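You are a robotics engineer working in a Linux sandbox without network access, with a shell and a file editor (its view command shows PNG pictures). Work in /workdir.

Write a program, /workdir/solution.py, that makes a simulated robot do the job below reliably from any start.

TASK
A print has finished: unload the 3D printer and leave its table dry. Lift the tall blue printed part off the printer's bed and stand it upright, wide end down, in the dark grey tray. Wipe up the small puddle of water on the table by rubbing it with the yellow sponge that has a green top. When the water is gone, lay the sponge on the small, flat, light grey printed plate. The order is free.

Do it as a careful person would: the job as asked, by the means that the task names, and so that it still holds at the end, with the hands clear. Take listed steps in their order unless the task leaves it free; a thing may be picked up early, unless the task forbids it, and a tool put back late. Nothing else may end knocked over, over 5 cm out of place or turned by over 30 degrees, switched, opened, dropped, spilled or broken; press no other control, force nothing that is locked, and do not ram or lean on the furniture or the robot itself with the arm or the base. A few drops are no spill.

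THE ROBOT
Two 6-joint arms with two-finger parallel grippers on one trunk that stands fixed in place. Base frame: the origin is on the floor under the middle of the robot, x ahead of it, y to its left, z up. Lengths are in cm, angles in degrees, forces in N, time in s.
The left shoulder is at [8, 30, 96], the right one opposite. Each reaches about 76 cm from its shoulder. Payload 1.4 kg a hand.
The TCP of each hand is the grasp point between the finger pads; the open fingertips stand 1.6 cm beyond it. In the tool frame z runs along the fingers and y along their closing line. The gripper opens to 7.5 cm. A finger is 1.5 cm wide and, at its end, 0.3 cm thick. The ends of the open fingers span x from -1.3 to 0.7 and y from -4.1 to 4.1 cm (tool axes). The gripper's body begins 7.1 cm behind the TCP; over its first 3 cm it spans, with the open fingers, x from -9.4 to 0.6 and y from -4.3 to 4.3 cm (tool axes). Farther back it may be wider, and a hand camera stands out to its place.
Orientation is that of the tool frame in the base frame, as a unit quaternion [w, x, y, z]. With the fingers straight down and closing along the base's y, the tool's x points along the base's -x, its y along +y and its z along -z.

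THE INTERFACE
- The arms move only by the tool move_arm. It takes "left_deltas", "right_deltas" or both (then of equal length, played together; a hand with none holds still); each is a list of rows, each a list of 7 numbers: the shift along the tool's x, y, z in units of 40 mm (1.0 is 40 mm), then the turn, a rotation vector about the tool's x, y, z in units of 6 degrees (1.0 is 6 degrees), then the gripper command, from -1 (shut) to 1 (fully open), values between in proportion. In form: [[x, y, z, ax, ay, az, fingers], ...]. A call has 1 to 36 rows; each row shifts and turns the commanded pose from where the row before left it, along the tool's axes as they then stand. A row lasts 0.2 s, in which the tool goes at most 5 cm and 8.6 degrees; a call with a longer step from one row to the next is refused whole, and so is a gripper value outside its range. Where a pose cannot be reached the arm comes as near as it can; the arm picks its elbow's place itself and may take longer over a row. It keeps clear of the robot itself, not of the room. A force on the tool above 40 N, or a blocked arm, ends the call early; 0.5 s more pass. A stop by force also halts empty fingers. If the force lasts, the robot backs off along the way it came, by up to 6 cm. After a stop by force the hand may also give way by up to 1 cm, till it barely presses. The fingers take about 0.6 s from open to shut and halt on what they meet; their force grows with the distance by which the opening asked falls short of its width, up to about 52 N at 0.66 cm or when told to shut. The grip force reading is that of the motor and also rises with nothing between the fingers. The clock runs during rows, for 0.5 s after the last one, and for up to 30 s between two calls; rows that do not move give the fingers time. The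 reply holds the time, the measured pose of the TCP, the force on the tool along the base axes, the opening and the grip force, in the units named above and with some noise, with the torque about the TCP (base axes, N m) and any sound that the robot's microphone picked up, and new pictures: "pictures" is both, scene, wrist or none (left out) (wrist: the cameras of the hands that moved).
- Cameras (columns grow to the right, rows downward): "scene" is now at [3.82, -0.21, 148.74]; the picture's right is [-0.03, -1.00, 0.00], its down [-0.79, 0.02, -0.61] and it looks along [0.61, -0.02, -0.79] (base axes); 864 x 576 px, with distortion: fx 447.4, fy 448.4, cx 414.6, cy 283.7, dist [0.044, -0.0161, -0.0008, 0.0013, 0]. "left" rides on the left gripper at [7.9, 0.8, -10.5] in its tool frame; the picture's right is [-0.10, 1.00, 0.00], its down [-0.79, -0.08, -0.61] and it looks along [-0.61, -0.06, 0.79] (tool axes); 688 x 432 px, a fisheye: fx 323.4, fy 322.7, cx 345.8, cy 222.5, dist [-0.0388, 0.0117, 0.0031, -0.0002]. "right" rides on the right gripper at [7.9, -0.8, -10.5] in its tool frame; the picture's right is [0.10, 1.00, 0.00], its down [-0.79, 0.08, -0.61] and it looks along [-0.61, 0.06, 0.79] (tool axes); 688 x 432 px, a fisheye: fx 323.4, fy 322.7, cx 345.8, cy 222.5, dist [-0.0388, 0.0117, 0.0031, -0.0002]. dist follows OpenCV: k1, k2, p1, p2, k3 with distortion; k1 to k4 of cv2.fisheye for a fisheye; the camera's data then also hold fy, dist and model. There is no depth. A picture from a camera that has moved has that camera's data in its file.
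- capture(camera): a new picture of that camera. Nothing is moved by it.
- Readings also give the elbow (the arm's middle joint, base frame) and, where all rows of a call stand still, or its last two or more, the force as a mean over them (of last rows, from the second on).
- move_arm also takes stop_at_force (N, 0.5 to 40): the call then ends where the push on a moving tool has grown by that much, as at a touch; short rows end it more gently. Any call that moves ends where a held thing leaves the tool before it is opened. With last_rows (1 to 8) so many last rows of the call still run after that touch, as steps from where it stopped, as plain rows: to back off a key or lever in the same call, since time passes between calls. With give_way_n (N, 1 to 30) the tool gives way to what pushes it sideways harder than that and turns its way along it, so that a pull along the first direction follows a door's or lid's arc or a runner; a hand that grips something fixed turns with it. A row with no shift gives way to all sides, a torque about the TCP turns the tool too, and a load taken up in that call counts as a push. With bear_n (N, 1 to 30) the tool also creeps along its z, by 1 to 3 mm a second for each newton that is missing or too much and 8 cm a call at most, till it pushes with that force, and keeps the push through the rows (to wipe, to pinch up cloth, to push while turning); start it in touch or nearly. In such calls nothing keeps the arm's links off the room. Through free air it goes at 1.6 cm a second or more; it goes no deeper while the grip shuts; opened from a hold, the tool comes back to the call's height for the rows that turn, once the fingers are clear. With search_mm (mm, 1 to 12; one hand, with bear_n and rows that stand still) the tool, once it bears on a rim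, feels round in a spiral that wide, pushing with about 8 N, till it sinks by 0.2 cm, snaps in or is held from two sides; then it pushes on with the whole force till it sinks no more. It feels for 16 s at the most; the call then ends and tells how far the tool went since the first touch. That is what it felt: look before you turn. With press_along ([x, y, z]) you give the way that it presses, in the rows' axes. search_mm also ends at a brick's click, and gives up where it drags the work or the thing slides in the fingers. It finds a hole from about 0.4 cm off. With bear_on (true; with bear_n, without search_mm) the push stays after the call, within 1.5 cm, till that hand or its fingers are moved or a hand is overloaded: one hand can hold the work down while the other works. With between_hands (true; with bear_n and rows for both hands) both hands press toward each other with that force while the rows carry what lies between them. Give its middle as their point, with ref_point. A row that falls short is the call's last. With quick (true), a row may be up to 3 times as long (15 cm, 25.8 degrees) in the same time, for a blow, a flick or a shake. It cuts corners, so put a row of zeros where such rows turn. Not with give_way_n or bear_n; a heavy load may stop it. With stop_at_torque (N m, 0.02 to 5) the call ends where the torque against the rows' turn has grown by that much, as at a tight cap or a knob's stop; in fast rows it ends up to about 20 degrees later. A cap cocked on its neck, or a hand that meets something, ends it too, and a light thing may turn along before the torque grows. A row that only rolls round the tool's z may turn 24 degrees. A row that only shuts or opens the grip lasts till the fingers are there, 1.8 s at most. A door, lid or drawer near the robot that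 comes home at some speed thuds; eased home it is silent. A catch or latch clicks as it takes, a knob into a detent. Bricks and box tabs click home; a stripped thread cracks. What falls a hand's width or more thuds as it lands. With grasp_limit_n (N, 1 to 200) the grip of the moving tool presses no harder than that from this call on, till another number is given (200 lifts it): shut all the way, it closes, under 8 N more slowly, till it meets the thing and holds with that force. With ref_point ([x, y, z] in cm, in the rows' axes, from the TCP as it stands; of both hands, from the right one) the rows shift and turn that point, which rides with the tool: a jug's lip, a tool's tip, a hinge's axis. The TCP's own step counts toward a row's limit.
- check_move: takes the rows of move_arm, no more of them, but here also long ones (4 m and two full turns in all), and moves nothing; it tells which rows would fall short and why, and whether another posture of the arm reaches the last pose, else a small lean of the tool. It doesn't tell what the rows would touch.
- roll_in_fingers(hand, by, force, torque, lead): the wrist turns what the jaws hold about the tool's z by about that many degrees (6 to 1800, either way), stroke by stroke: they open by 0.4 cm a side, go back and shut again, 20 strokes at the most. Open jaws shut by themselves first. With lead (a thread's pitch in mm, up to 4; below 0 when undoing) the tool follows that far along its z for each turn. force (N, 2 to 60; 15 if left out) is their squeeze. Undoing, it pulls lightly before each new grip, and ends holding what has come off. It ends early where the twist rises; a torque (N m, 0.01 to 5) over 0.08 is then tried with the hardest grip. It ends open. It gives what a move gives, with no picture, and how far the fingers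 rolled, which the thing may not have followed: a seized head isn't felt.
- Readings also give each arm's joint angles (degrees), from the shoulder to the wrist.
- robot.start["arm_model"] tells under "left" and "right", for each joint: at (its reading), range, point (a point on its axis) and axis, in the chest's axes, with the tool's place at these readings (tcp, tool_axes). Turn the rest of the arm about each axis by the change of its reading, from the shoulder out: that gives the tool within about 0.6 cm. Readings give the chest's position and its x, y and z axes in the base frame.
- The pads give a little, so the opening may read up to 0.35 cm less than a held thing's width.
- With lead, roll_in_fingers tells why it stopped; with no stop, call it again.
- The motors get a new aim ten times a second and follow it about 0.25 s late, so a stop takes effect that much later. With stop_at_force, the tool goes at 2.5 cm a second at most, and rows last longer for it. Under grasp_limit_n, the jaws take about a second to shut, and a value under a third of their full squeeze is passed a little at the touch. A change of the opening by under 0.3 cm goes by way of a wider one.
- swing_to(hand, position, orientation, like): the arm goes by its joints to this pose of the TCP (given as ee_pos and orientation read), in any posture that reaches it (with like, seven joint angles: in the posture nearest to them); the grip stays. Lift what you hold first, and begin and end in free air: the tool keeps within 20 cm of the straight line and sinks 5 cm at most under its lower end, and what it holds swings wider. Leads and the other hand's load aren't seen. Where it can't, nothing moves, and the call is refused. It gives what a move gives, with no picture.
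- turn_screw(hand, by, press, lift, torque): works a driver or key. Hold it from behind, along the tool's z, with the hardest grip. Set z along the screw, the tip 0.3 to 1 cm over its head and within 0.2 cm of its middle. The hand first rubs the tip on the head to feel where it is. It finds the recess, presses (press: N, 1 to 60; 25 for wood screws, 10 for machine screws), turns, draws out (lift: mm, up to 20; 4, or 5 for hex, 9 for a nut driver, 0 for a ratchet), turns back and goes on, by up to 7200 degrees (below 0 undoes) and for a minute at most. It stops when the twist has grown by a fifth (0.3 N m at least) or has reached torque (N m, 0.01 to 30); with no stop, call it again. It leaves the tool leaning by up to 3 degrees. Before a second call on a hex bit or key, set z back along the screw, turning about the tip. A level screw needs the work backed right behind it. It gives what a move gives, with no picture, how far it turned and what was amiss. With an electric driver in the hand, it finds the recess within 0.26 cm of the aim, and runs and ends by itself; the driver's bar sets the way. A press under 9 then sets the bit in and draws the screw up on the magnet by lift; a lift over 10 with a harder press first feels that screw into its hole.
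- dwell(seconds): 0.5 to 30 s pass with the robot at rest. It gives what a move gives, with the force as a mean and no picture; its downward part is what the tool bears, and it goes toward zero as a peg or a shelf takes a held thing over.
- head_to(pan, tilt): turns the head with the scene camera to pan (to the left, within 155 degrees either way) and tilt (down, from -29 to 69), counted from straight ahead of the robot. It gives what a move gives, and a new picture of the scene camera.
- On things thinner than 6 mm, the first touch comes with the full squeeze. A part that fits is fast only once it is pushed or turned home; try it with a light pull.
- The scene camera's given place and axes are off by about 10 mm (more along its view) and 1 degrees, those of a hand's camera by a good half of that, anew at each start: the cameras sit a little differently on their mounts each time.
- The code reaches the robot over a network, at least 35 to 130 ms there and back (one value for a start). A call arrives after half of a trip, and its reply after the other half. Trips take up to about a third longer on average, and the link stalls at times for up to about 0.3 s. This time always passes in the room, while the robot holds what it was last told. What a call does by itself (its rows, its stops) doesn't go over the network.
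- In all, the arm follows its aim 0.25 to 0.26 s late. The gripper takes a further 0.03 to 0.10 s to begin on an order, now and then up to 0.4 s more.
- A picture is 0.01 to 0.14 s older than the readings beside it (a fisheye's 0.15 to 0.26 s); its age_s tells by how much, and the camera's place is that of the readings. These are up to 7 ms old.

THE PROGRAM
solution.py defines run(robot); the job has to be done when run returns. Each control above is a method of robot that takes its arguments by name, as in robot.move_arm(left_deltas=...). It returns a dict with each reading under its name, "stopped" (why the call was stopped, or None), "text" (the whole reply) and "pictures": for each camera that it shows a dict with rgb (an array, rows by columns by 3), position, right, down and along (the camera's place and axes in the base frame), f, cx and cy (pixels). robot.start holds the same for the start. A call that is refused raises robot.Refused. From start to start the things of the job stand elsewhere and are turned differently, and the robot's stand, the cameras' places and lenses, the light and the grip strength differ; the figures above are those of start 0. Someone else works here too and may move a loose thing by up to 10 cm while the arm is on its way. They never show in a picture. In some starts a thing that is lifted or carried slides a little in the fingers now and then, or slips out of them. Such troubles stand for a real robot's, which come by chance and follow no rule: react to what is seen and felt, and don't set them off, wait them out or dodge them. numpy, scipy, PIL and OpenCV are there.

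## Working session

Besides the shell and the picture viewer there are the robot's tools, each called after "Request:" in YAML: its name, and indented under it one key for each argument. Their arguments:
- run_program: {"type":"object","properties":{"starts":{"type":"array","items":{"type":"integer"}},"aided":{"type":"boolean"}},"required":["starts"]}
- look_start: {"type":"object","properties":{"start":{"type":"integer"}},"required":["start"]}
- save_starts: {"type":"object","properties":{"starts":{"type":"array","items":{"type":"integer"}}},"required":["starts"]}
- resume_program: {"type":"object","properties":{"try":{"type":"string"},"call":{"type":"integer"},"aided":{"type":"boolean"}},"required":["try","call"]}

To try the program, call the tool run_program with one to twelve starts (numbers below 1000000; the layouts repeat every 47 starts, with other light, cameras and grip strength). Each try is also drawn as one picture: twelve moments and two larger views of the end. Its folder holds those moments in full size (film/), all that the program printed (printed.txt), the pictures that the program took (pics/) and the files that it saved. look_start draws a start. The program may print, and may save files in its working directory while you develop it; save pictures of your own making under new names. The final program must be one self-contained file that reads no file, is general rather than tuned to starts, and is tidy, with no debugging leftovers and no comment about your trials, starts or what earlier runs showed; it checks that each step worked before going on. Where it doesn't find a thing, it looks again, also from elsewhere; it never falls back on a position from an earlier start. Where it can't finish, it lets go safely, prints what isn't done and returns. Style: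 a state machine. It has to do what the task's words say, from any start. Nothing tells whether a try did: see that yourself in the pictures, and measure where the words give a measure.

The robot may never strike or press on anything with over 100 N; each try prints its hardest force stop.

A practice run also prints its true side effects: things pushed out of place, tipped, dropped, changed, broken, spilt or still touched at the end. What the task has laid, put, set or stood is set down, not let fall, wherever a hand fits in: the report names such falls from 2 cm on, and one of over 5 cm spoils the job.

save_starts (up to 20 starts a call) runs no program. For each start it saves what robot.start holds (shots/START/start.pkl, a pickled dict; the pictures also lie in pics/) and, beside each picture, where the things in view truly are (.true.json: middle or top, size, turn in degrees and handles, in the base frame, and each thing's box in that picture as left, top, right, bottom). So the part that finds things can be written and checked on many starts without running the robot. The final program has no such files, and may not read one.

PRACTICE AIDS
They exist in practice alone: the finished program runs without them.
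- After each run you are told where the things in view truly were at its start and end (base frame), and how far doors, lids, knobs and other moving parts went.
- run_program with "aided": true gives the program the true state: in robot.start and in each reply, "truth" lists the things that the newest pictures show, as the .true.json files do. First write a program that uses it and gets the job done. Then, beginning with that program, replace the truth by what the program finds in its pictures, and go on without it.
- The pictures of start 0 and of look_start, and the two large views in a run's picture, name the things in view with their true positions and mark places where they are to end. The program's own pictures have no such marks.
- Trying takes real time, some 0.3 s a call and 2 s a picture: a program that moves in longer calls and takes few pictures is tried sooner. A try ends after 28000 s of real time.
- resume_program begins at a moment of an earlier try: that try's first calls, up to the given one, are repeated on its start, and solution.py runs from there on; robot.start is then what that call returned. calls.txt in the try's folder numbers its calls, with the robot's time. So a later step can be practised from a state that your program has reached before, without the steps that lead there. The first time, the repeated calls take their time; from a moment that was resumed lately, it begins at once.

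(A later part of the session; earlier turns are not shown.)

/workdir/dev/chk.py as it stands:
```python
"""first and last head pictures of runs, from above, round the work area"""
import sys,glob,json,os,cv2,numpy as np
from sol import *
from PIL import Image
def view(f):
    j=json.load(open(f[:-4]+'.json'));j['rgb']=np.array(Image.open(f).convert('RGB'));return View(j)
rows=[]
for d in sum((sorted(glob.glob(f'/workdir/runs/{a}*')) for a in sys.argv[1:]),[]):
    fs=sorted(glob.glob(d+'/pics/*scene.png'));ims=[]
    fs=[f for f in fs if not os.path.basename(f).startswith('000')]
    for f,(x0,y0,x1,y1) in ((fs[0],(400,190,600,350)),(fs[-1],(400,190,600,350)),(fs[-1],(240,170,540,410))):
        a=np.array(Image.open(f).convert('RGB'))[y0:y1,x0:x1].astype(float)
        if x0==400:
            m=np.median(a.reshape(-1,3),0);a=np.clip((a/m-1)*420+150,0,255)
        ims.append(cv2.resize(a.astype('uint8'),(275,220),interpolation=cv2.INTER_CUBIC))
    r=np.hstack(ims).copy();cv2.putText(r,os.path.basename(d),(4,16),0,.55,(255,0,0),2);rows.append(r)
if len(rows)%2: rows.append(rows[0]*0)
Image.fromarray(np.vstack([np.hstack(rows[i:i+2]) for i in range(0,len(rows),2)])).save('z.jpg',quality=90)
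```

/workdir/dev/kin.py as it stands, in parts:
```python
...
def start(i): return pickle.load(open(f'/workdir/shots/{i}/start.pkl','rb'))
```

Request:
run_program:
  starts: [538313,586476,930198,440014,121889,207080,95798,88339,304160,157934,23266,279465]

```text
start 538313: the program ran to its end; ended at 177 s after 116 calls; force stops 0; side effects: none; picture: runs/075_start538313/film.png
truly, at the start (base frame, cm): blue printed part middle [76.0, 18.9, 105.8], turned -90.0 degrees; finished parts tray middle [56.4, 6.4, 91.4], turned 129.0 degrees; sponge middle [42.8, -51.1, 91.6]; grey printed plate middle [35.7, -14.7, 90.7], turned -144.0 degrees; pliers middle [42.2, 54.9, 90.8], turned -90.0 degrees; hex key middle [60.0, 29.0, 90.2], turned -78.0 degrees; printed test cube middle [63.5, 46.0, 91.0], turned 21.0 degrees; printed gear middle [60.0, 55.0, 90.8], turned -90.0 degrees; scrap tub middle [63.0, -42.0, 93.5], turned -90.0 degrees
truly, at the end (base frame, cm): blue printed part middle [54.7, 7.9, 97.3], turned -140.0 degrees; finished parts tray middle [56.4, 6.4, 91.4], turned 129.0 degrees; sponge middle [35.9, -14.4, 93.0]; grey printed plate middle [35.9, -14.6, 90.7], turned -144.0 degrees; pliers middle [42.2, 54.9, 90.8], turned -90.0 degrees; printed gear middle [60.0, 55.0, 90.8], turned -90.0 degrees; bed cleaner spray trigger middle [60.5, -71.7, 108.0], turned to -0.0 degrees (shut 0.0, open 20.0); bed cleaner spray middle [62.0, -69.0, 101.2], turned 60.0 degrees; failed print middle [59.1, 72.2, 91.3], turned -16.0 degrees; scrap tub middle [63.0, -42.0, 93.5], turned -90.0 degrees
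truly, parts that move: bed cleaner spray trigger turns from 0 (shut) to 20 (open) degrees: -0 at the start, -0 to -0 on the way, -0 at the end; head cable chain slides from 0 (shut) to 55 (open) mm: 0 at the start, 0 to 0 on the way, 0 at the end; print bed slides from 0 (shut) to 170 (open) mm: 170 at the start, 170 to 170 on the way, 170 at the end; print key slides from 0 (shut) to 3 (open) mm: -0 at the start, -0 to -0 on the way, -0 at the end; printer gantry slides from 0 (shut) to 168 (open) mm: 0 at the start, 0 to 0.1 on the way, 0.1 at the end; heat key slides from 0 (shut) to 3 (open) mm: -0 at the start, -0 to -0 on the way, -0 at the end; bed key slides from 0 (shut) to 3 (open) mm: -0 at the start, -0 to -0 on the way, -0 at the end; printer power switch turns from -14 (shut) to 14 (open) degrees: 14 at the start, 14 to 14 on the way, 14 at the end
The job is done.

start 586476: the program ran to its end; ended at 194 s after 119 calls; force stops 0; side effects: none; picture: runs/075_start586476/film.png
truly, at the start (base frame, cm): blue printed part middle [81.0, 28.9, 105.8], turned -90.0 degrees; finished parts tray middle [63.1, 10.0, 91.4], turned 171.0 degrees; sponge middle [45.0, -38.7, 91.6]; grey printed plate middle [43.6, 3.4, 90.7], turned -100.0 degrees; hex key middle [65.0, 39.0, 90.2], turned -78.0 degrees; scrap tub middle [68.0, -32.0, 93.5], turned -90.0 degrees; pliers middle [47.2, 64.9, 90.8], turned -90.0 degrees
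truly, at the end (base frame, cm): blue printed part middle [60.6, 9.6, 97.3], turned -109.0 degrees; finished parts tray middle [63.1, 10.0, 91.4], turned 171.0 degrees; sponge middle [43.2, 3.0, 93.0]; grey printed plate middle [43.6, 3.4, 90.7], turned -100.0 degrees; pliers middle [47.2, 64.9, 90.8], turned -90.0 degrees; bed cleaner spray trigger middle [65.5, -61.7, 108.0], turned to -0.0 degrees (shut 0.0, open 20.0)
truly, parts that move: bed cleaner spray trigger turns from 0 (shut) to 20 (open) degrees: -0 at the start, -0 to -0 on the way, -0 at the end; print bed slides from 0 (shut) to 170 (open) mm: 170 at the start, 170 to 170 on the way, 170 at the end; print key slides from 0 (shut) to 3 (open) mm: -0 at the start, -0 to -0 on the way, -0 at the end; heat key slides from 0 (shut) to 3 (open) mm: -0 at the start, -0 to -0 on the way, -0 at the end; head cable chain slides from 0 (shut) to 55 (open) mm: 0 at the start, 0 to 0 on the way, 0 at the end; bed key slides from 0 (shut) to 3 (open) mm: -0 at the start, -0 to -0 on the way, -0 at the end; printer power switch turns from -14 (shut) to 14 (open) degrees: 14 at the start, 14 to 14 on the way, 14 at the end; stop key slides from 0 (shut) to 3 (open) mm: -0 at the start, -0 to -0 on the way, -0 at the end
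The job is done.

start 930198: the program ran to its end; ended at 182 s after 110 calls; force stops 0; side effects: none; picture: runs/075_start930198/film.png
truly, at the start (base frame, cm): blue printed part middle [76.0, 33.9, 105.8], turned -90.0 degrees; finished parts tray middle [58.3, 18.0, 91.4], turned -117.0 degrees; sponge middle [40.2, -20.3, 91.6]; grey printed plate middle [35.2, 14.3, 90.7], turned -44.0 degrees; hex key middle [60.0, 44.0, 90.2], turned -78.0 degrees; bed cleaner spray trigger middle [60.5, -56.7, 108.0], turned to -0.0 degrees (shut 0.0, open 20.0); bed cleaner spray middle [62.0, -54.0, 101.2], turned 60.0 degrees; pliers middle [42.2, 69.9, 90.8], turned -90.0 degrees; heat key middle [70.4, 9.3, 103.0], slid to -0.0 (shut 0.0, open 0.3); scrap tub middle [63.0, -27.0, 93.5], turned -90.0 degrees; print key middle [70.4, 9.3, 106.1], slid to -0.0 (shut 0.0, open 0.3)
truly, at the end (base frame, cm): blue printed part middle [59.3, 18.4, 97.3], turned -118.0 degrees; finished parts tray middle [58.3, 18.0, 91.4], turned -117.0 degrees; sponge middle [34.9, 14.6, 93.0]; grey printed plate middle [35.3, 14.4, 90.7], turned -44.0 degrees; pliers middle [42.2, 69.9, 90.8], turned -90.0 degrees; bed cleaner spray trigger middle [60.5, -56.7, 108.0], turned to -0.0 degrees (shut 0.0, open 20.0); hex key middle [60.0, 44.0, 90.2], turned -78.0 degrees; bed cleaner spray middle [62.0, -54.0, 101.2], turned 60.0 degrees; printed gear middle [60.0, 70.0, 90.8], turned -90.0 degrees; printed test cube middle [63.5, 61.0, 91.0], turned 21.0 degrees
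truly, parts that move: bed cleaner spray trigger turns from 0 (shut) to 20 (open) degrees: -0 at the start, -0 to -0 on the way, -0 at the end; heat key slides from 0 (shut) to 3 (open) mm: -0 at the start, -0 to -0 on the way, -0 at the end; print key slides from 0 (shut) to 3 (open) mm: -0 at the start, -0 to -0 on the way, -0 at the end; bed key slides from 0 (shut) to 3 (open) mm: -0 at the start, -0 to -0 on the way, -0 at the end; printer power switch turns from -14 (shut) to 14 (open) degrees: 14 at the start, 14 to 14 on the way, 14 at the end; print bed slides from 0 (shut) to 170 (open) mm: 170 at the start, 170 to 170 on the way, 170 at the end; head cable chain slides from 0 (shut) to 55 (open) mm: 0 at the start, 0 to 0 on the way, 0 at the end; printer gantry slides from 0 (shut) to 168 (open) mm: 0 at the start, 0 to 0.1 on the way, 0.1 at the end
The job is done.

start 440014: the program ran to its end; ended at 177 s after 109 calls; force stops 0; side effects: none; picture: runs/075_start440014/film.png
truly, at the start (base frame, cm): blue printed part middle [76.0, 33.9, 105.8], turned -90.0 degrees; finished parts tray middle [57.8, 9.9, 91.4], turned 7.0 degrees; sponge middle [41.1, -19.2, 91.6]; grey printed plate middle [36.7, -6.5, 90.7], turned 63.0 degrees; hex key middle [60.0, 44.0, 90.2], turned -78.0 degrees; bed cleaner spray trigger middle [60.5, -56.7, 108.0], turned to -0.0 degrees (shut 0.0, open 20.0); bed cleaner spray middle [62.0, -54.0, 101.2], turned 60.0 degrees; pliers middle [42.2, 69.9, 90.8], turned -90.0 degrees; heat key middle [70.4, 9.3, 103.0], slid to -0.0 (shut 0.0, open 0.3); print key middle [70.4, 9.3, 106.1], slid to -0.0 (shut 0.0, open 0.3)
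truly, at the end (base frame, cm): blue printed part middle [58.5, 10.1, 97.3], turned -146.0 degrees; finished parts tray middle [57.8, 9.9, 91.4], turned 7.0 degrees; sponge middle [37.5, -6.8, 93.0]; grey printed plate middle [36.9, -6.3, 90.7], turned 63.0 degrees; pliers middle [42.2, 69.9, 90.8], turned -90.0 degrees; bed cleaner spray trigger middle [60.5, -56.7, 108.0], turned to -0.0 degrees (shut 0.0, open 20.0); bed cleaner spray middle [62.0, -54.0, 101.2], turned 60.0 degrees; hex key middle [60.0, 44.0, 90.2], turned -78.0 degrees; printed gear middle [60.0, 70.0, 90.8], turned -90.0 degrees
truly, parts that move: bed cleaner spray trigger turns from 0 (shut) to 20 (open) degrees: -0 at the start, -0 to -0 on the way, -0 at the end; heat key slides from 0 (shut) to 3 (open) mm: -0 at the start, -0 to -0 on the way, -0 at the end; print key slides from 0 (shut) to 3 (open) mm: -0 at the start, -0 to -0 on the way, -0 at the end; bed key slides from 0 (shut) to 3 (open) mm: -0 at the start, -0 to -0 on the way, -0 at the end; printer power switch turns from -14 (shut) to 14 (open) degrees: 14 at the start, 14 to 14 on the way, 14 at the end; print bed slides from 0 (shut) to 170 (open) mm: 170 at the start, 170 to 170 on the way, 170 at the end; head cable chain slides from 0 (shut) to 55 (open) mm: 0 at the start, 0 to 0 on the way, 0 at the end; stop key slides from 0 (shut) to 3 (open) mm: -0 at the start, -0 to -0 on the way, -0 at the end
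The job is done.

start 121889: the program ran to its end; ended at 216 s after 136 calls; force stops 0; side effects: none; picture: runs/075_start121889/film.png
truly, at the start (base frame, cm): blue printed part middle [81.0, 18.9, 105.8], turned -90.0 degrees; finished parts tray middle [63.1, -10.6, 91.4], turned -169.0 degrees; sponge middle [39.6, -45.2, 91.6]; grey printed plate middle [43.0, -22.4, 90.7], turned 102.0 degrees; pliers middle [47.2, 54.9, 90.8], turned -90.0 degrees; hex key middle [65.0, 29.0, 90.2], turned -78.0 degrees; scrap tub middle [68.0, -42.0, 93.5], turned -90.0 degrees; printed test cube middle [68.5, 46.0, 91.0], turned 21.0 degrees; printed gear middle [65.0, 55.0, 90.8], turned -90.0 degrees
truly, at the end (base frame, cm): blue printed part middle [60.5, -10.6, 97.3], turned -150.0 degrees; finished parts tray middle [63.1, -10.6, 91.4], turned -169.0 degrees; sponge middle [43.3, -21.7, 93.0]; grey printed plate middle [43.0, -22.4, 90.7], turned 102.0 degrees; pliers middle [47.2, 54.9, 90.8], turned -90.0 degrees
truly, parts that move: print bed slides from 0 (shut) to 170 (open) mm: 170 at the start, 170 to 170 on the way, 170 at the end; head cable chain slides from 0 (shut) to 55 (open) mm: 0 at the start, 0 to 0 on the way, 0 at the end; print key slides from 0 (shut) to 3 (open) mm: -0 at the start, -0 to -0 on the way, -0 at the end; printer gantry slides from 0 (shut) to 168 (open) mm: 0 at the start, 0 to 0.1 on the way, 0.1 at the end; heat key slides from 0 (shut) to 3 (open) mm: -0 at the start, -0 to -0 on the way, -0 at the end; bed key slides from 0 (shut) to 3 (open) mm: -0 at the start, -0 to -0 on the way, -0 at the end; printer power switch turns from -14 (shut) to 14 (open) degrees: 14 at the start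, 14 to 14 on the way, 14 at the end; bed cable chain slides from 0 (shut) to 85 (open) mm: 85 at the start, 85 to 85 on the way, 85 at the end
The job is done.

start 207080: the program ran to its end; ended at 173 s after 105 calls; force stops 0; side effects: none; picture: runs/075_start207080/film.png
truly, at the start (base frame, cm): blue printed part middle [76.0, 33.9, 105.8], turned -90.0 degrees; finished parts tray middle [58.2, 25.3, 91.4], turned -91.0 degrees; sponge middle [34.1, -25.4, 91.6]; grey printed plate middle [36.9, 5.3, 90.7], turned -92.0 degrees; hex key middle [60.0, 44.0, 90.2], turned -78.0 degrees; bed cleaner spray trigger middle [60.5, -56.7, 108.0], turned to -0.0 degrees (shut 0.0, open 20.0); bed cleaner spray middle [62.0, -54.0, 101.2], turned 60.0 degrees; pliers middle [42.2, 69.9, 90.8], turned -90.0 degrees; heat key middle [70.4, 9.3, 103.0], slid to -0.0 (shut 0.0, open 0.3); print key middle [70.4, 9.3, 106.1], slid to -0.0 (shut 0.0, open 0.3); bed key middle [70.4, 9.3, 99.9], slid to -0.0 (shut 0.0, open 0.3)
truly, at the end (base frame, cm): blue printed part middle [58.2, 25.1, 97.3], turned -109.0 degrees; finished parts tray middle [58.2, 25.3, 91.4], turned -91.0 degrees; sponge middle [37.3, 5.4, 93.0]; grey printed plate middle [36.9, 5.3, 90.7], turned -92.0 degrees; pliers middle [42.2, 69.9, 90.8], turned -90.0 degrees; bed cleaner spray trigger middle [60.5, -56.7, 108.0], turned to -0.0 degrees (shut 0.0, open 20.0); hex key middle [60.0, 44.0, 90.2], turned -78.0 degrees; bed cleaner spray middle [62.0, -54.0, 101.2], turned 60.0 degrees; printed gear middle [60.0, 70.0, 90.8], turned -90.0 degrees; printed test cube middle [63.5, 61.0, 91.0], turned 21.0 degrees
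truly, parts that move: bed cleaner spray trigger turns from 0 (shut) to 20 (open) degrees: -0 at the start, -0 to -0 on the way, -0 at the end; heat key slides from 0 (shut) to 3 (open) mm: -0 at the start, -0 to -0 on the way, -0 at the end; print key slides from 0 (shut) to 3 (open) mm: -0 at the start, -0 to -0 on the way, -0 at the end; bed key slides from 0 (shut) to 3 (open) mm: -0 at the start, -0 to -0 on the way, -0 at the end; printer power switch turns from -14 (shut) to 14 (open) degrees: 14 at the start, 14 to 14 on the way, 14 at the end; print bed slides from 0 (shut) to 170 (open) mm: 170 at the start, 170 to 170 on the way, 170 at the end; head cable chain slides from 0 (shut) to 55 (open) mm: 0 at the start, 0 to 0 on the way, 0 at the end; printer gantry slides from 0 (shut) to 168 (open) mm: 0 at the start, 0 to 0.1 on the way, 0.1 at the end
The job is done.

start 95798: the program ran to its end; ended at 239 s after 140 calls; force stops 0; side effects: none; picture: runs/075_start95798/film.png
truly, at the start (base frame, cm): blue printed part middle [81.0, 28.9, 105.8], turned -90.0 degrees; finished parts tray middle [67.5, 12.5, 91.4], turned 89.0 degrees; sponge middle [49.7, -28.5, 91.6]; grey printed plate middle [49.9, 3.2, 90.7], turned 57.0 degrees; hex key middle [65.0, 39.0, 90.2], turned -78.0 degrees; scrap tub middle [68.0, -32.0, 93.5], turned -90.0 degrees; pliers middle [47.2, 64.9, 90.8], turned -90.0 degrees
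truly, at the end (base frame, cm): blue printed part middle [67.6, 13.5, 97.3], turned -105.0 degrees; finished parts tray middle [67.5, 12.5, 91.4], turned 89.0 degrees; sponge middle [50.0, 3.3, 93.0]; grey printed plate middle [50.0, 3.3, 90.7], turned 57.0 degrees; pliers middle [47.2, 64.9, 90.8], turned -90.0 degrees
truly, parts that move: bed cleaner spray trigger turns from 0 (shut) to 20 (open) degrees: -0 at the start, -0 to -0 on the way, -0 at the end; print bed slides from 0 (shut) to 170 (open) mm: 170 at the start, 170 to 170 on the way, 170 at the end; head cable chain slides from 0 (shut) to 55 (open) mm: 0 at the start, 0 to 0 on the way, 0 at the end; print key slides from 0 (shut) to 3 (open) mm: -0 at the start, -0 to -0 on the way, -0 at the end; heat key slides from 0 (shut) to 3 (open) mm: -0 at the start, -0 to -0 on the way, -0 at the end; bed key slides from 0 (shut) to 3 (open) mm: -0 at the start, -0 to -0 on the way, -0 at the end; printer power switch turns from -14 (shut) to 14 (open) degrees: 14 at the start, 14 to 14 on the way, 14 at the end; printer gantry slides from 0 (shut) to 168 (open) mm: 0 at the start, 0 to 0.1 on the way, 0.1 at the end
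The job is done.

start 88339: the program ran to its end; ended at 212 s after 130 calls; force stops 0; side effects: none; picture: runs/075_start88339/film.png
truly, at the start (base frame, cm): blue printed part middle [81.0, 23.9, 105.8], turned -90.0 degrees; finished parts tray middle [67.1, 2.6, 91.4], turned 89.0 degrees; sponge middle [46.6, -32.9, 91.6]; grey printed plate middle [52.0, -6.6, 90.7], turned 113.0 degrees; hex key middle [65.0, 34.0, 90.2], turned -78.0 degrees; pliers middle [47.2, 59.9, 90.8], turned -90.0 degrees; scrap tub middle [68.0, -37.0, 93.5], turned -90.0 degrees; printed test cube middle [68.5, 51.0, 91.0], turned 21.0 degrees
truly, at the end (base frame, cm): blue printed part middle [67.3, 1.9, 97.3], turned -94.0 degrees; finished parts tray middle [67.1, 2.6, 91.4], turned 89.0 degrees; sponge middle [51.7, -6.7, 93.0]; grey printed plate middle [52.0, -6.6, 90.7], turned 113.0 degrees; pliers middle [47.2, 59.9, 90.8], turned -90.0 degrees
truly, parts that move: print bed slides from 0 (shut) to 170 (open) mm: 170 at the start, 170 to 170 on the way, 170 at the end; head cable chain slides from 0 (shut) to 55 (open) mm: 0 at the start, 0 to 0 on the way, 0 at the end; print key slides from 0 (shut) to 3 (open) mm: -0 at the start, -0 to -0 on the way, -0 at the end; heat key slides from 0 (shut) to 3 (open) mm: -0 at the start, -0 to -0 on the way, -0 at the end; bed key slides from 0 (shut) to 3 (open) mm: -0 at the start, -0 to -0 on the way, -0 at the end; printer gantry slides from 0 (shut) to 168 (open) mm: 0 at the start, 0 to 0.2 on the way, 0.2 at the end; printer power switch turns from -14 (shut) to 14 (open) degrees: 14 at the start, 14 to 14 on the way, 14 at the end; bed cable chain slides from 0 (shut) to 85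 (open) mm: 85 at the start, 85 to 85 on the way, 85 at the end
The job is done.

start 304160: the program ran to its end; ended at 173 s after 110 calls; force stops 0; side effects: none; picture: runs/075_start304160/film.png
truly, at the start (base frame, cm): blue printed part middle [76.0, 18.9, 105.8], turned -90.0 degrees; finished parts tray middle [59.2, -5.7, 91.4], turned 81.0 degrees; sponge middle [41.0, -48.4, 91.6]; grey printed plate middle [43.1, -3.8, 90.7], turned 166.0 degrees; pliers middle [42.2, 54.9, 90.8], turned -90.0 degrees; hex key middle [60.0, 29.0, 90.2], turned -78.0 degrees; printed test cube middle [63.5, 46.0, 91.0], turned 21.0 degrees; printed gear middle [60.0, 55.0, 90.8], turned -90.0 degrees; scrap tub middle [63.0, -42.0, 93.5], turned -90.0 degrees; bed cleaner spray middle [62.0, -69.0, 101.2], turned 60.0 degrees; bed cleaner spray trigger middle [60.5, -71.7, 108.0], turned to -0.0 degrees (shut 0.0, open 20.0)
truly, at the end (base frame, cm): blue printed part middle [59.3, -5.3, 97.3], turned -115.0 degrees; finished parts tray middle [59.2, -5.7, 91.4], turned 81.0 degrees; sponge middle [43.2, -3.7, 93.0]; grey printed plate middle [43.1, -3.8, 90.7], turned 166.0 degrees; pliers middle [42.2, 54.9, 90.8], turned -90.0 degrees; printed gear middle [60.0, 55.0, 90.8], turned -90.0 degrees; failed print middle [59.1, 72.2, 91.3], turned -16.0 degrees; bed cleaner spray trigger middle [60.5, -71.7, 108.0], turned to -0.0 degrees (shut 0.0, open 20.0); bed cleaner spray middle [62.0, -69.0, 101.2], turned 60.0 degrees
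truly, parts that move: bed cleaner spray trigger turns from 0 (shut) to 20 (open) degrees: -0 at the start, -0 to -0 on the way, -0 at the end; print bed slides from 0 (shut) to 170 (open) mm: 170 at the start, 170 to 170 on the way, 170 at the end; head cable chain slides from 0 (shut) to 55 (open) mm: 0 at the start, 0 to 0 on the way, 0 at the end; printer gantry slides from 0 (shut) to 168 (open) mm: 0 at the start, 0 to 0.1 on the way, 0.1 at the end; print key slides from 0 (shut) to 3 (open) mm: -0 at the start, -0 to -0 on the way, -0 at the end; heat key slides from 0 (shut) to 3 (open) mm: -0 at the start, -0 to -0 on the way, -0 at the end; bed key slides from 0 (shut) to 3 (open) mm: -0 at the start, -0 to -0 on the way, -0 at the end; bed cable chain slides from 0 (shut) to 85 (open) mm: 85 at the start, 85 to 85 on the way, 85 at the end
The job is done.

start 157934: the program ran to its end; ended at 198 s after 126 calls; force stops 0; side effects: none; picture: runs/075_start157934/film.png
truly, at the start (base frame, cm): blue printed part middle [81.0, 28.9, 105.8], turned -90.0 degrees; finished parts tray middle [65.8, 14.5, 91.4], turned 103.0 degrees; sponge middle [45.3, -30.8, 91.6]; grey printed plate middle [42.0, -0.9, 90.7], turned -112.0 degrees; hex key middle [65.0, 39.0, 90.2], turned -78.0 degrees; scrap tub middle [68.0, -32.0, 93.5], turned -90.0 degrees; pliers middle [47.2, 64.9, 90.8], turned -90.0 degrees
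truly, at the end (base frame, cm): blue printed part middle [64.8, 13.5, 97.3], turned -98.0 degrees; finished parts tray middle [65.8, 14.5, 91.4], turned 103.0 degrees; sponge middle [42.5, -0.5, 93.0]; grey printed plate middle [42.1, -0.8, 90.7], turned -112.0 degrees; pliers middle [47.2, 64.9, 90.8], turned -90.0 degrees; bed cleaner spray trigger middle [65.5, -61.7, 108.0], turned to -0.0 degrees (shut 0.0, open 20.0)
truly, parts that move: bed cleaner spray trigger turns from 0 (shut) to 20 (open) degrees: -0 at the start, -0 to -0 on the way, -0 at the end; print bed slides from 0 (shut) to 170 (open) mm: 170 at the start, 170 to 170 on the way, 170 at the end; head cable chain slides from 0 (shut) to 55 (open) mm: 0 at the start, 0 to 0 on the way, 0 at the end; print key slides from 0 (shut) to 3 (open) mm: -0 at the start, -0 to -0 on the way, -0 at the end; heat key slides from 0 (shut) to 3 (open) mm: -0 at the start, -0 to -0 on the way, -0 at the end; bed key slides from 0 (shut) to 3 (open) mm: -0 at the start, -0 to -0 on the way, -0 at the end; printer gantry slides from 0 (shut) to 168 (open) mm: 0 at the start, 0 to 0.1 on the way, 0.1 at the end; printer power switch turns from -14 (shut) to 14 (open) degrees: 14 at the start, 14 to 14 on the way, 14 at the end
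The job is done.

start 23266: the program ran to its end; ended at 208 s after 125 calls; force stops 0; side effects: none; picture: runs/075_start23266/film.png
truly, at the start (base frame, cm): blue printed part middle [81.0, 28.9, 105.8], turned -90.0 degrees; finished parts tray middle [62.5, 18.6, 91.4], turned 62.0 degrees; sponge middle [47.6, -24.7, 91.6]; grey printed plate middle [40.7, -4.8, 90.7], turned 125.0 degrees; hex key middle [65.0, 39.0, 90.2], turned -78.0 degrees; scrap tub middle [68.0, -32.0, 93.5], turned -90.0 degrees; pliers middle [47.2, 64.9, 90.8], turned -90.0 degrees
truly, at the end (base frame, cm): blue printed part middle [62.9, 19.1, 97.3], turned -107.0 degrees; finished parts tray middle [62.5, 18.6, 91.4], turned 62.0 degrees; sponge middle [40.4, -3.2, 93.0]; grey printed plate middle [40.7, -4.8, 90.7], turned 125.0 degrees; pliers middle [47.2, 64.9, 90.8], turned -90.0 degrees
truly, parts that move: bed cleaner spray trigger turns from 0 (shut) to 20 (open) degrees: -0 at the start, -0 to -0 on the way, -0 at the end; print bed slides from 0 (shut) to 170 (open) mm: 170 at the start, 170 to 170 on the way, 170 at the end; print key slides from 0 (shut) to 3 (open) mm: -0 at the start, -0 to -0 on the way, -0 at the end; head cable chain slides from 0 (shut) to 55 (open) mm: 0 at the start, 0 to 0 on the way, 0 at the end; heat key slides from 0 (shut) to 3 (open) mm: -0 at the start, -0 to -0 on the way, -0 at the end; bed key slides from 0 (shut) to 3 (open) mm: -0 at the start, -0 to -0 on the way, -0 at the end; printer power switch turns from -14 (shut) to 14 (open) degrees: 14 at the start, 14 to 14 on the way, 14 at the end; stop key slides from 0 (shut) to 3 (open) mm: -0 at the start, -0 to -0 on the way, -0 at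 the end
The job is done.

start 279465: the program ran to its end; ended at 192 s after 119 calls; force stops 0; side effects: none; picture: runs/075_start279465/film.png
truly, at the start (base frame, cm): blue printed part middle [81.0, 23.9, 105.8], turned -90.0 degrees; finished parts tray middle [65.2, 1.6, 91.4], turned 103.0 degrees; sponge middle [56.8, -45.2, 91.6]; grey printed plate middle [51.0, -5.2, 90.7], turned -86.0 degrees; hex key middle [65.0, 34.0, 90.2], turned -78.0 degrees; pliers middle [47.2, 59.9, 90.8], turned -90.0 degrees; scrap tub middle [68.0, -37.0, 93.5], turned -90.0 degrees; printed test cube middle [68.5, 51.0, 91.0], turned 21.0 degrees
truly, at the end (base frame, cm): blue printed part middle [65.1, 5.2, 97.3], turned -139.0 degrees; finished parts tray middle [65.2, 1.6, 91.4], turned 103.0 degrees; sponge middle [51.1, -4.8, 93.0]; grey printed plate middle [51.0, -5.2, 90.7], turned -87.0 degrees; pliers middle [47.2, 59.9, 90.8], turned -90.0 degrees
truly, parts that move: print bed slides from 0 (shut) to 170 (open) mm: 170 at the start, 170 to 170 on the way, 170 at the end; head cable chain slides from 0 (shut) to 55 (open) mm: 0 at the start, 0 to 0 on the way, 0 at the end; print key slides from 0 (shut) to 3 (open) mm: -0 at the start, -0 to -0 on the way, -0 at the end; heat key slides from 0 (shut) to 3 (open) mm: -0 at the start, -0 to -0 on the way, -0 at the end; printer gantry slides from 0 (shut) to 168 (open) mm: 0 at the start, 0 to 0.1 on the way, 0.1 at the end; bed key slides from 0 (shut) to 3 (open) mm: -0 at the start, -0 to -0 on the way, -0 at the end; printer power switch turns from -14 (shut) to 14 (open) degrees: 14 at the start, 14 to 14 on the way, 14 at the end; bed cable chain slides from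 0 (shut) to 85 (open) mm: 85 at the start, 85 to 85 on the way, 85 at the end
The job is done.
```

```bash
cd /workdir/dev; python3 sp3.py 075; python3 chk.py 075_; cmp ../solution.py final_v8.py && echo same; for d in ../runs/074_* ../runs/075_*; do echo "$(basename $d) $(wc -l < $d/printed.txt) head_to=$(grep -c head_to $d/calls.txt) leftpics=$(ls $d/pics | grep -c left.png) rightpics=$(ls $d/pics | grep -c right.png)"; done
```

```text
same
074_start112567 2 head_to=8 leftpics=16 rightpics=11
074_start165786 1 head_to=7 leftpics=11 rightpics=11
074_start280721 1 head_to=8 leftpics=12 rightpics=12
074_start448447 1 head_to=7 leftpics=12 rightpics=12
074_start540054 1 head_to=7 leftpics=11 rightpics=11
074_start756274 1 head_to=7 leftpics=11 rightpics=12
074_start761971 1 head_to=7 leftpics=11 rightpics=11
074_start779152 1 head_to=7 leftpics=11 rightpics=11
074_start779776 1 head_to=7 leftpics=12 rightpics=11
074_start789453 1 head_to=7 leftpics=11 rightpics=11
074_start790709 1 head_to=7 leftpics=11 rightpics=11
074_start8567 1 head_to=7 leftpics=11 rightpics=11
075_start121889 1 head_to=8 leftpics=11 rightpics=12
075_start157934 1 head_to=7 leftpics=12 rightpics=12
075_start207080 1 head_to=7 leftpics=11 rightpics=11
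075_start23266 1 head_to=7 leftpics=13 rightpics=12
075_start279465 1 head_to=8 leftpics=12 rightpics=11
075_start304160 1 head_to=7 leftpics=11 rightpics=11
075_start440014 1 head_to=7 leftpics=11 rightpics=11
075_start538313 1 head_to=7 leftpics=11 rightpics=11
075_start586476 1 head_to=7 leftpics=11 rightpics=11
075_start88339 1 head_to=7 leftpics=13 rightpics=11
075_start930198 1 head_to=7 leftpics=11 rightpics=11
075_start95798 1 head_to=8 leftpics=11 rightpics=12
```

View /workdir/dev/sp_075.jpg

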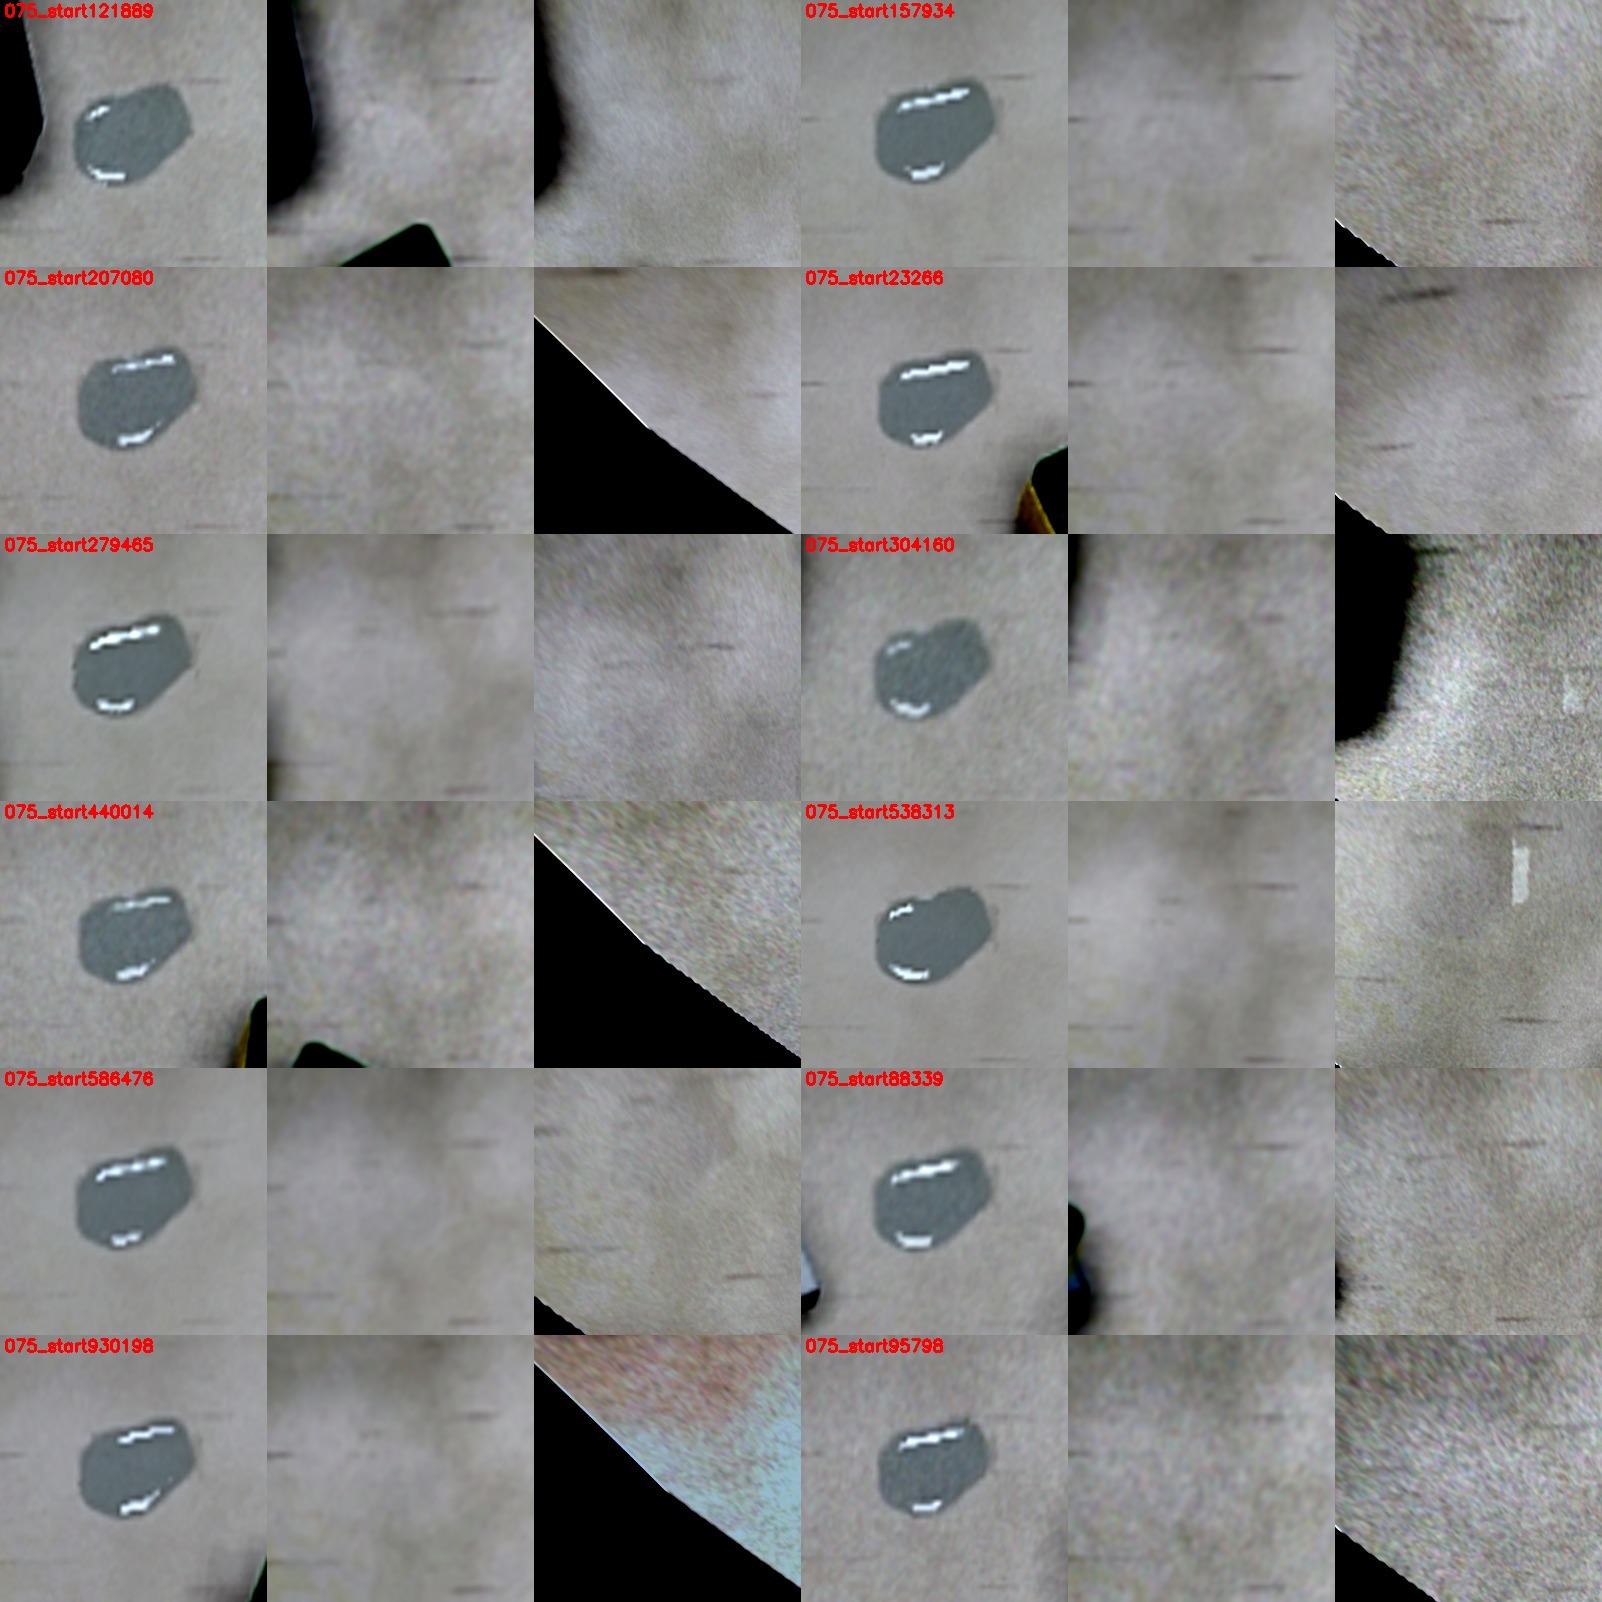

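View /workdir/dev/z.jpg

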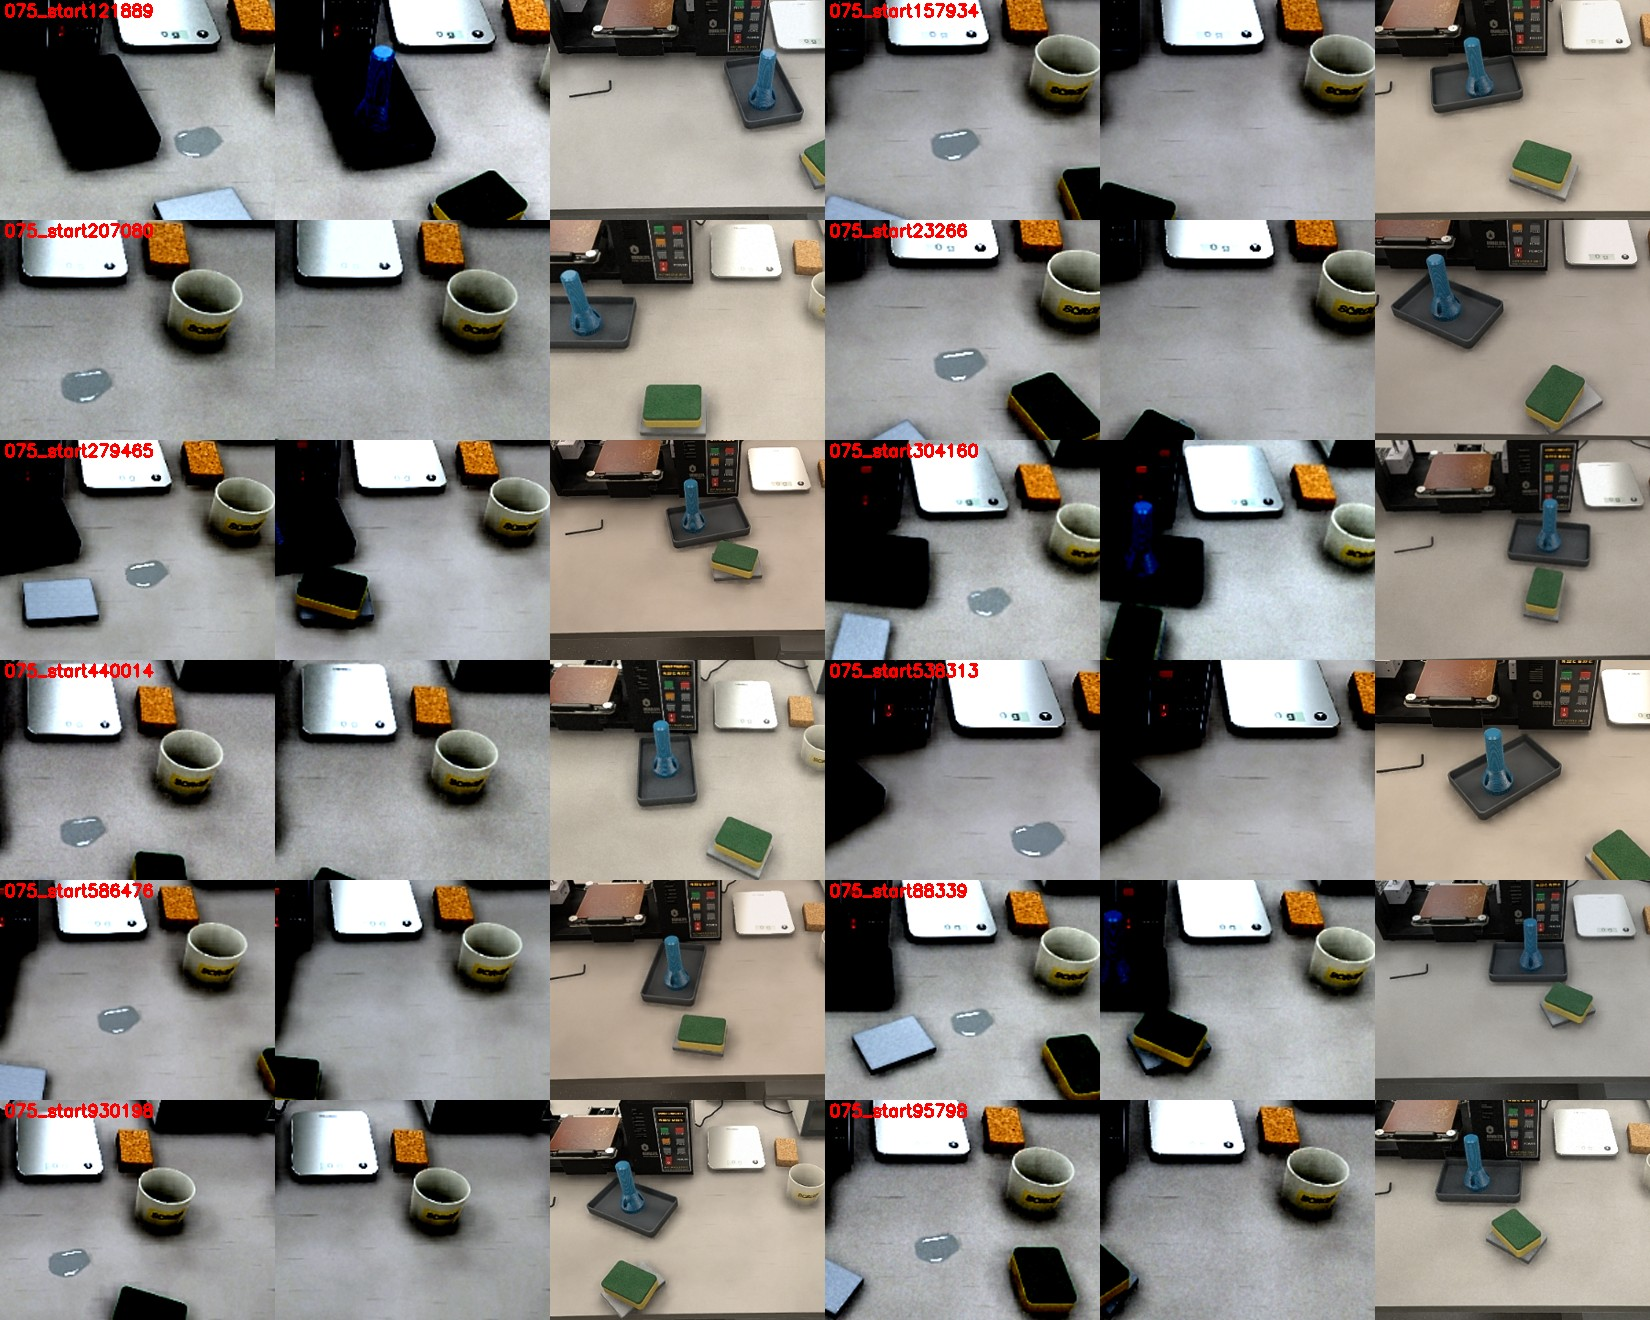

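```bash
cd /workdir/dev; cat sp3.py; ls *.py | tr '\n' ' '; echo; for s in 538313 304160; do ls ../runs/075_start$s/pics | grep png | tail -9 | tr '\n' ' '; echo; tail -34 ../runs/075_start$s/calls.txt | tr '\n' ';'; echo; done; cat ../runs/075_start538313/pics/$(ls ../runs/075_start538313/pics | grep right.json | tail -3 | head -1)
```

```text
"""before / after (mean of the head pictures) / after (hand camera), from above, round the puddle"""
from w1 import *
def top(f,c,half=8,step=0.06):
    v=View(pic(f));xs=np.arange(half,-half,-step)
    P=np.stack(np.broadcast_arrays(c[0]+xs[:,None],c[1]+xs[None,:],TABLE_Z),-1)
    px=v.project(P).astype(np.float32)
    return cv2.remap(np.array(Image.open(f).convert('RGB')),px[...,0],px[...,1],cv2.INTER_CUBIC).astype(float)
def show(a,g=900):
    l=a.mean(2);ok=l>30
    m=np.median(a[ok],0)+1 if ok.any() else 1
    return np.clip((a/m-1)*g+150,0,255).astype('uint8').copy()
def one(d):
    num=lambda f:int(os.path.basename(f)[:3])
    fs=[f for f in sorted(glob.glob(d+'/pics/*scene.png')) if num(f)]
    v=View(pic(fs[0]));w=TableMap(v,Job.find_things(J,v,None)).puddle();c=w.mean(0)
    hand=[f for f in sorted(glob.glob(d+'/pics/*right.png')) if num(f)<num(fs[-2])][-1]
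    after=sum(top(f,c)/np.median(top(f,c)) for f in fs[-2:])*80
    ims=[show(top(fs[0],c),400),show(cv2.GaussianBlur(after,(0,0),2)),show(top(hand,c))]
    r=np.hstack(ims).copy();cv2.putText(r,os.path.basename(d),(4,16),0,.55,(255,0,0),2);return r
if __name__=='__main__':
    for a in sys.argv[1:]:
        with Pool() as P: rows=P.map(one,sorted(glob.glob(f'/workdir/runs/{a}_*')))
        if len(rows)%2: rows.append(rows[0]*0)
        Image.fromarray(np.vstack([np.hstack(rows[i:i+2]) for i in range(0,len(rows),2)])).save(f'sp_{a}.jpg',quality=92)
a1.py a2.py a3.py a4.py cam.py chk.py diag7.py diag8.py diag9.py diag_head.py e1.py e2.py e3.py e4.py e5.py ed.py ed2.py final_v1.py final_v2.py final_v3.py final_v4.py final_v5.py final_v6.py final_v7.py final_v8.py h1.py h2.py h3.py h4.py h5.py harness.py inject1.py inject2.py inject3.py inject4.py inject5.py inject6.py inject7.py kin.py l1.py l2.py l3.py l4.py l5.py l6.py lg.py lib0.py m2.py mont.py ov.py p1_vision.py p2_robot.py p3_job.py probe_wipe.py reach.py s1.py short.py sol.py sp.py sp2.py sp3.py sp4.py sp5.py summ.py t1.py t10.py t11.py t12.py t13.py t14.py t15.py t16.py t17.py t18.py t19.py t2.py t20.py t21.py t22.py t23.py t24.py t25.py t26.py t27.py t28.py t29.py t3.py t30.py t31.py t4.py t5.py t6.py t7.py t8.py t9.py w1.py w10.py w11.py w12.py w13.py w14.py w15.py w16.py w17.py w18.py w19.py w2.py w20.py w21.py w22.py w23.py w3.py w4.py w5.py w6.py w7.py w8.py w9.py x1.py z.py zz.py 
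086_right.png 089_right.png 090_scene.png 111_right.png 112_scene.png 114_right.png 131_right.png 133_right.png 136_scene.png 
83 122.5 s move_arm;84 123.3 s move_arm;85 124.0 s move_arm;86 124.8 s move_arm;87 132.6 s move_arm;88 140.3 s move_arm;89 142.1 s move_arm;90 143.4 s move_arm;91 144.6 s move_arm;92 146.5 s move_arm;93 147.3 s move_arm;94 148.4 s head_to;95 152.6 s move_arm;96 153.4 s move_arm;97 155.2 s move_arm;98 156.0 s move_arm;99 157.3 s move_arm;100 158.1 s move_arm;101 158.8 s move_arm;102 159.6 s move_arm;103 160.3 s move_arm;104 161.1 s move_arm;105 161.9 s move_arm;106 162.6 s move_arm;107 163.4 s move_arm;108 165.4 s move_arm;109 167.0 s move_arm;110 168.1 s move_arm;111 168.9 s move_arm;112 170.5 s move_arm;113 171.2 s move_arm;114 172.2 s move_arm;115 175.6 s move_arm;116 176.6 s head_to;
080_right.png 084_right.png 085_scene.png 110_right.png 111_scene.png 113_right.png 128_right.png 130_right.png 134_scene.png 
77 116.7 s move_arm;78 117.5 s move_arm;79 118.2 s move_arm;80 119.0 s move_arm;81 119.8 s move_arm;82 120.5 s move_arm;83 128.3 s move_arm;84 136.1 s move_arm;85 139.0 s move_arm;86 140.4 s move_arm;87 141.7 s move_arm;88 143.3 s move_arm;89 144.1 s move_arm;90 145.2 s head_to;91 150.1 s move_arm;92 150.9 s move_arm;93 152.9 s move_arm;94 153.6 s move_arm;95 155.0 s move_arm;96 155.8 s move_arm;97 156.5 s move_arm;98 157.3 s move_arm;99 158.1 s move_arm;100 158.8 s move_arm;101 159.6 s move_arm;102 161.1 s move_arm;103 162.7 s move_arm;104 163.8 s move_arm;105 164.6 s move_arm;106 166.2 s move_arm;107 166.9 s move_arm;108 167.9 s move_arm;109 171.9 s move_arm;110 172.9 s head_to;
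{"position": [17.88, -17.17, 105.29], "right": [-0.6469, 0.7602, -0.0591], "down": [0.2398, 0.2765, 0.9306], "along": [0.7238, 0.5879, -0.3612], "f": 323.4, "cx": 345.8, "cy": 222.5, "fy": 322.7, "dist": [-0.0388, 0.0117, 0.0031, -0.0002], "model": "fisheye", "age_s": 0.219}
```

```bash
cd /workdir; cat > solution.py <<'E'
def run(robot):
    print(robot.start["time"])
    for k in range(6):
        if k:
            robot.dwell(seconds=4.0)
        r = robot.move_arm(right_deltas=[[0, 0, 0, 0, 0, 0, -1]], pictures="wrist")
        print(k, r["time"])
E
echo probe in place
```

```text
probe in place
```

Request:
resume_program:
  try: "075_start538313"
  call: 93

```text
start 538313: the program ran to its end; ended at 175 s after 11 calls; force stops 0; side effects: sponge is still touched; picture: runs/076_start538313/film.png
truly, at the start (base frame, cm): blue printed part middle [76.0, 18.9, 105.8], turned -90.0 degrees; finished parts tray middle [56.4, 6.4, 91.4], turned 129.0 degrees; sponge middle [42.8, -51.1, 91.6]; grey printed plate middle [35.7, -14.7, 90.7], turned -144.0 degrees; pliers middle [42.2, 54.9, 90.8], turned -90.0 degrees; hex key middle [60.0, 29.0, 90.2], turned -78.0 degrees; printed test cube middle [63.5, 46.0, 91.0], turned 21.0 degrees; printed gear middle [60.0, 55.0, 90.8], turned -90.0 degrees; scrap tub middle [63.0, -42.0, 93.5], turned -90.0 degrees
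truly, at the end (base frame, cm): blue printed part middle [54.7, 7.9, 97.3], turned -140.0 degrees; finished parts tray middle [56.4, 6.4, 91.4], turned 129.0 degrees; sponge middle [43.3, -42.0, 100.8]; grey printed plate middle [35.7, -14.7, 90.7], turned -144.0 degrees; scrap tub middle [63.0, -42.0, 93.5], turned -90.0 degrees; pliers middle [42.2, 54.9, 90.8], turned -90.0 degrees; bed cleaner spray middle [62.0, -69.0, 101.2], turned 60.0 degrees; bed cleaner spray trigger middle [60.5, -71.7, 108.0], turned to -0.0 degrees (shut 0.0, open 20.0); bench scale tare button middle [74.9, -30.5, 91.9], slid to -0.0 (shut 0.0, open 0.2); sanding block middle [80.0, -40.5, 91.5], turned -6.0 degrees; feed key middle [70.4, -9.3, 103.0], slid to -0.0 (shut 0.0, open 0.3); home key middle [70.4, -9.3, 99.9], slid to -0.0 (shut 0.0, open 0.3); stop key middle [70.4, -9.3, 106.1], slid to -0.0 (shut 0.0, open 0.3); printed gear middle [60.0, 55.0, 90.8], turned -90.0 degrees; failed print middle [59.1, 72.2, 91.3], turned -16.0 degrees
truly, parts that move: bed cleaner spray trigger turns from 0 (shut) to 20 (open) degrees: -0 at the start, -0 to -0 on the way, -0 at the end; head cable chain slides from 0 (shut) to 55 (open) mm: 0 at the start, 0 to 0 on the way, 0 at the end; print bed slides from 0 (shut) to 170 (open) mm: 170 at the start, 170 to 170 on the way, 170 at the end; print key slides from 0 (shut) to 3 (open) mm: -0 at the start, -0 to -0 on the way, -0 at the end; printer gantry slides from 0 (shut) to 168 (open) mm: 0 at the start, 0 to 0.1 on the way, 0.1 at the end; heat key slides from 0 (shut) to 3 (open) mm: -0 at the start, -0 to -0 on the way, -0 at the end; bed key slides from 0 (shut) to 3 (open) mm: -0 at the start, -0 to -0 on the way, -0 at the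 end; printer power switch turns from -14 (shut) to 14 (open) degrees: 14 at the start, 14 to 14 on the way, 14 at the end
147.3
0 148.0
1 153.3
2 158.7
3 164.0
4 169.3
5 174.6
```

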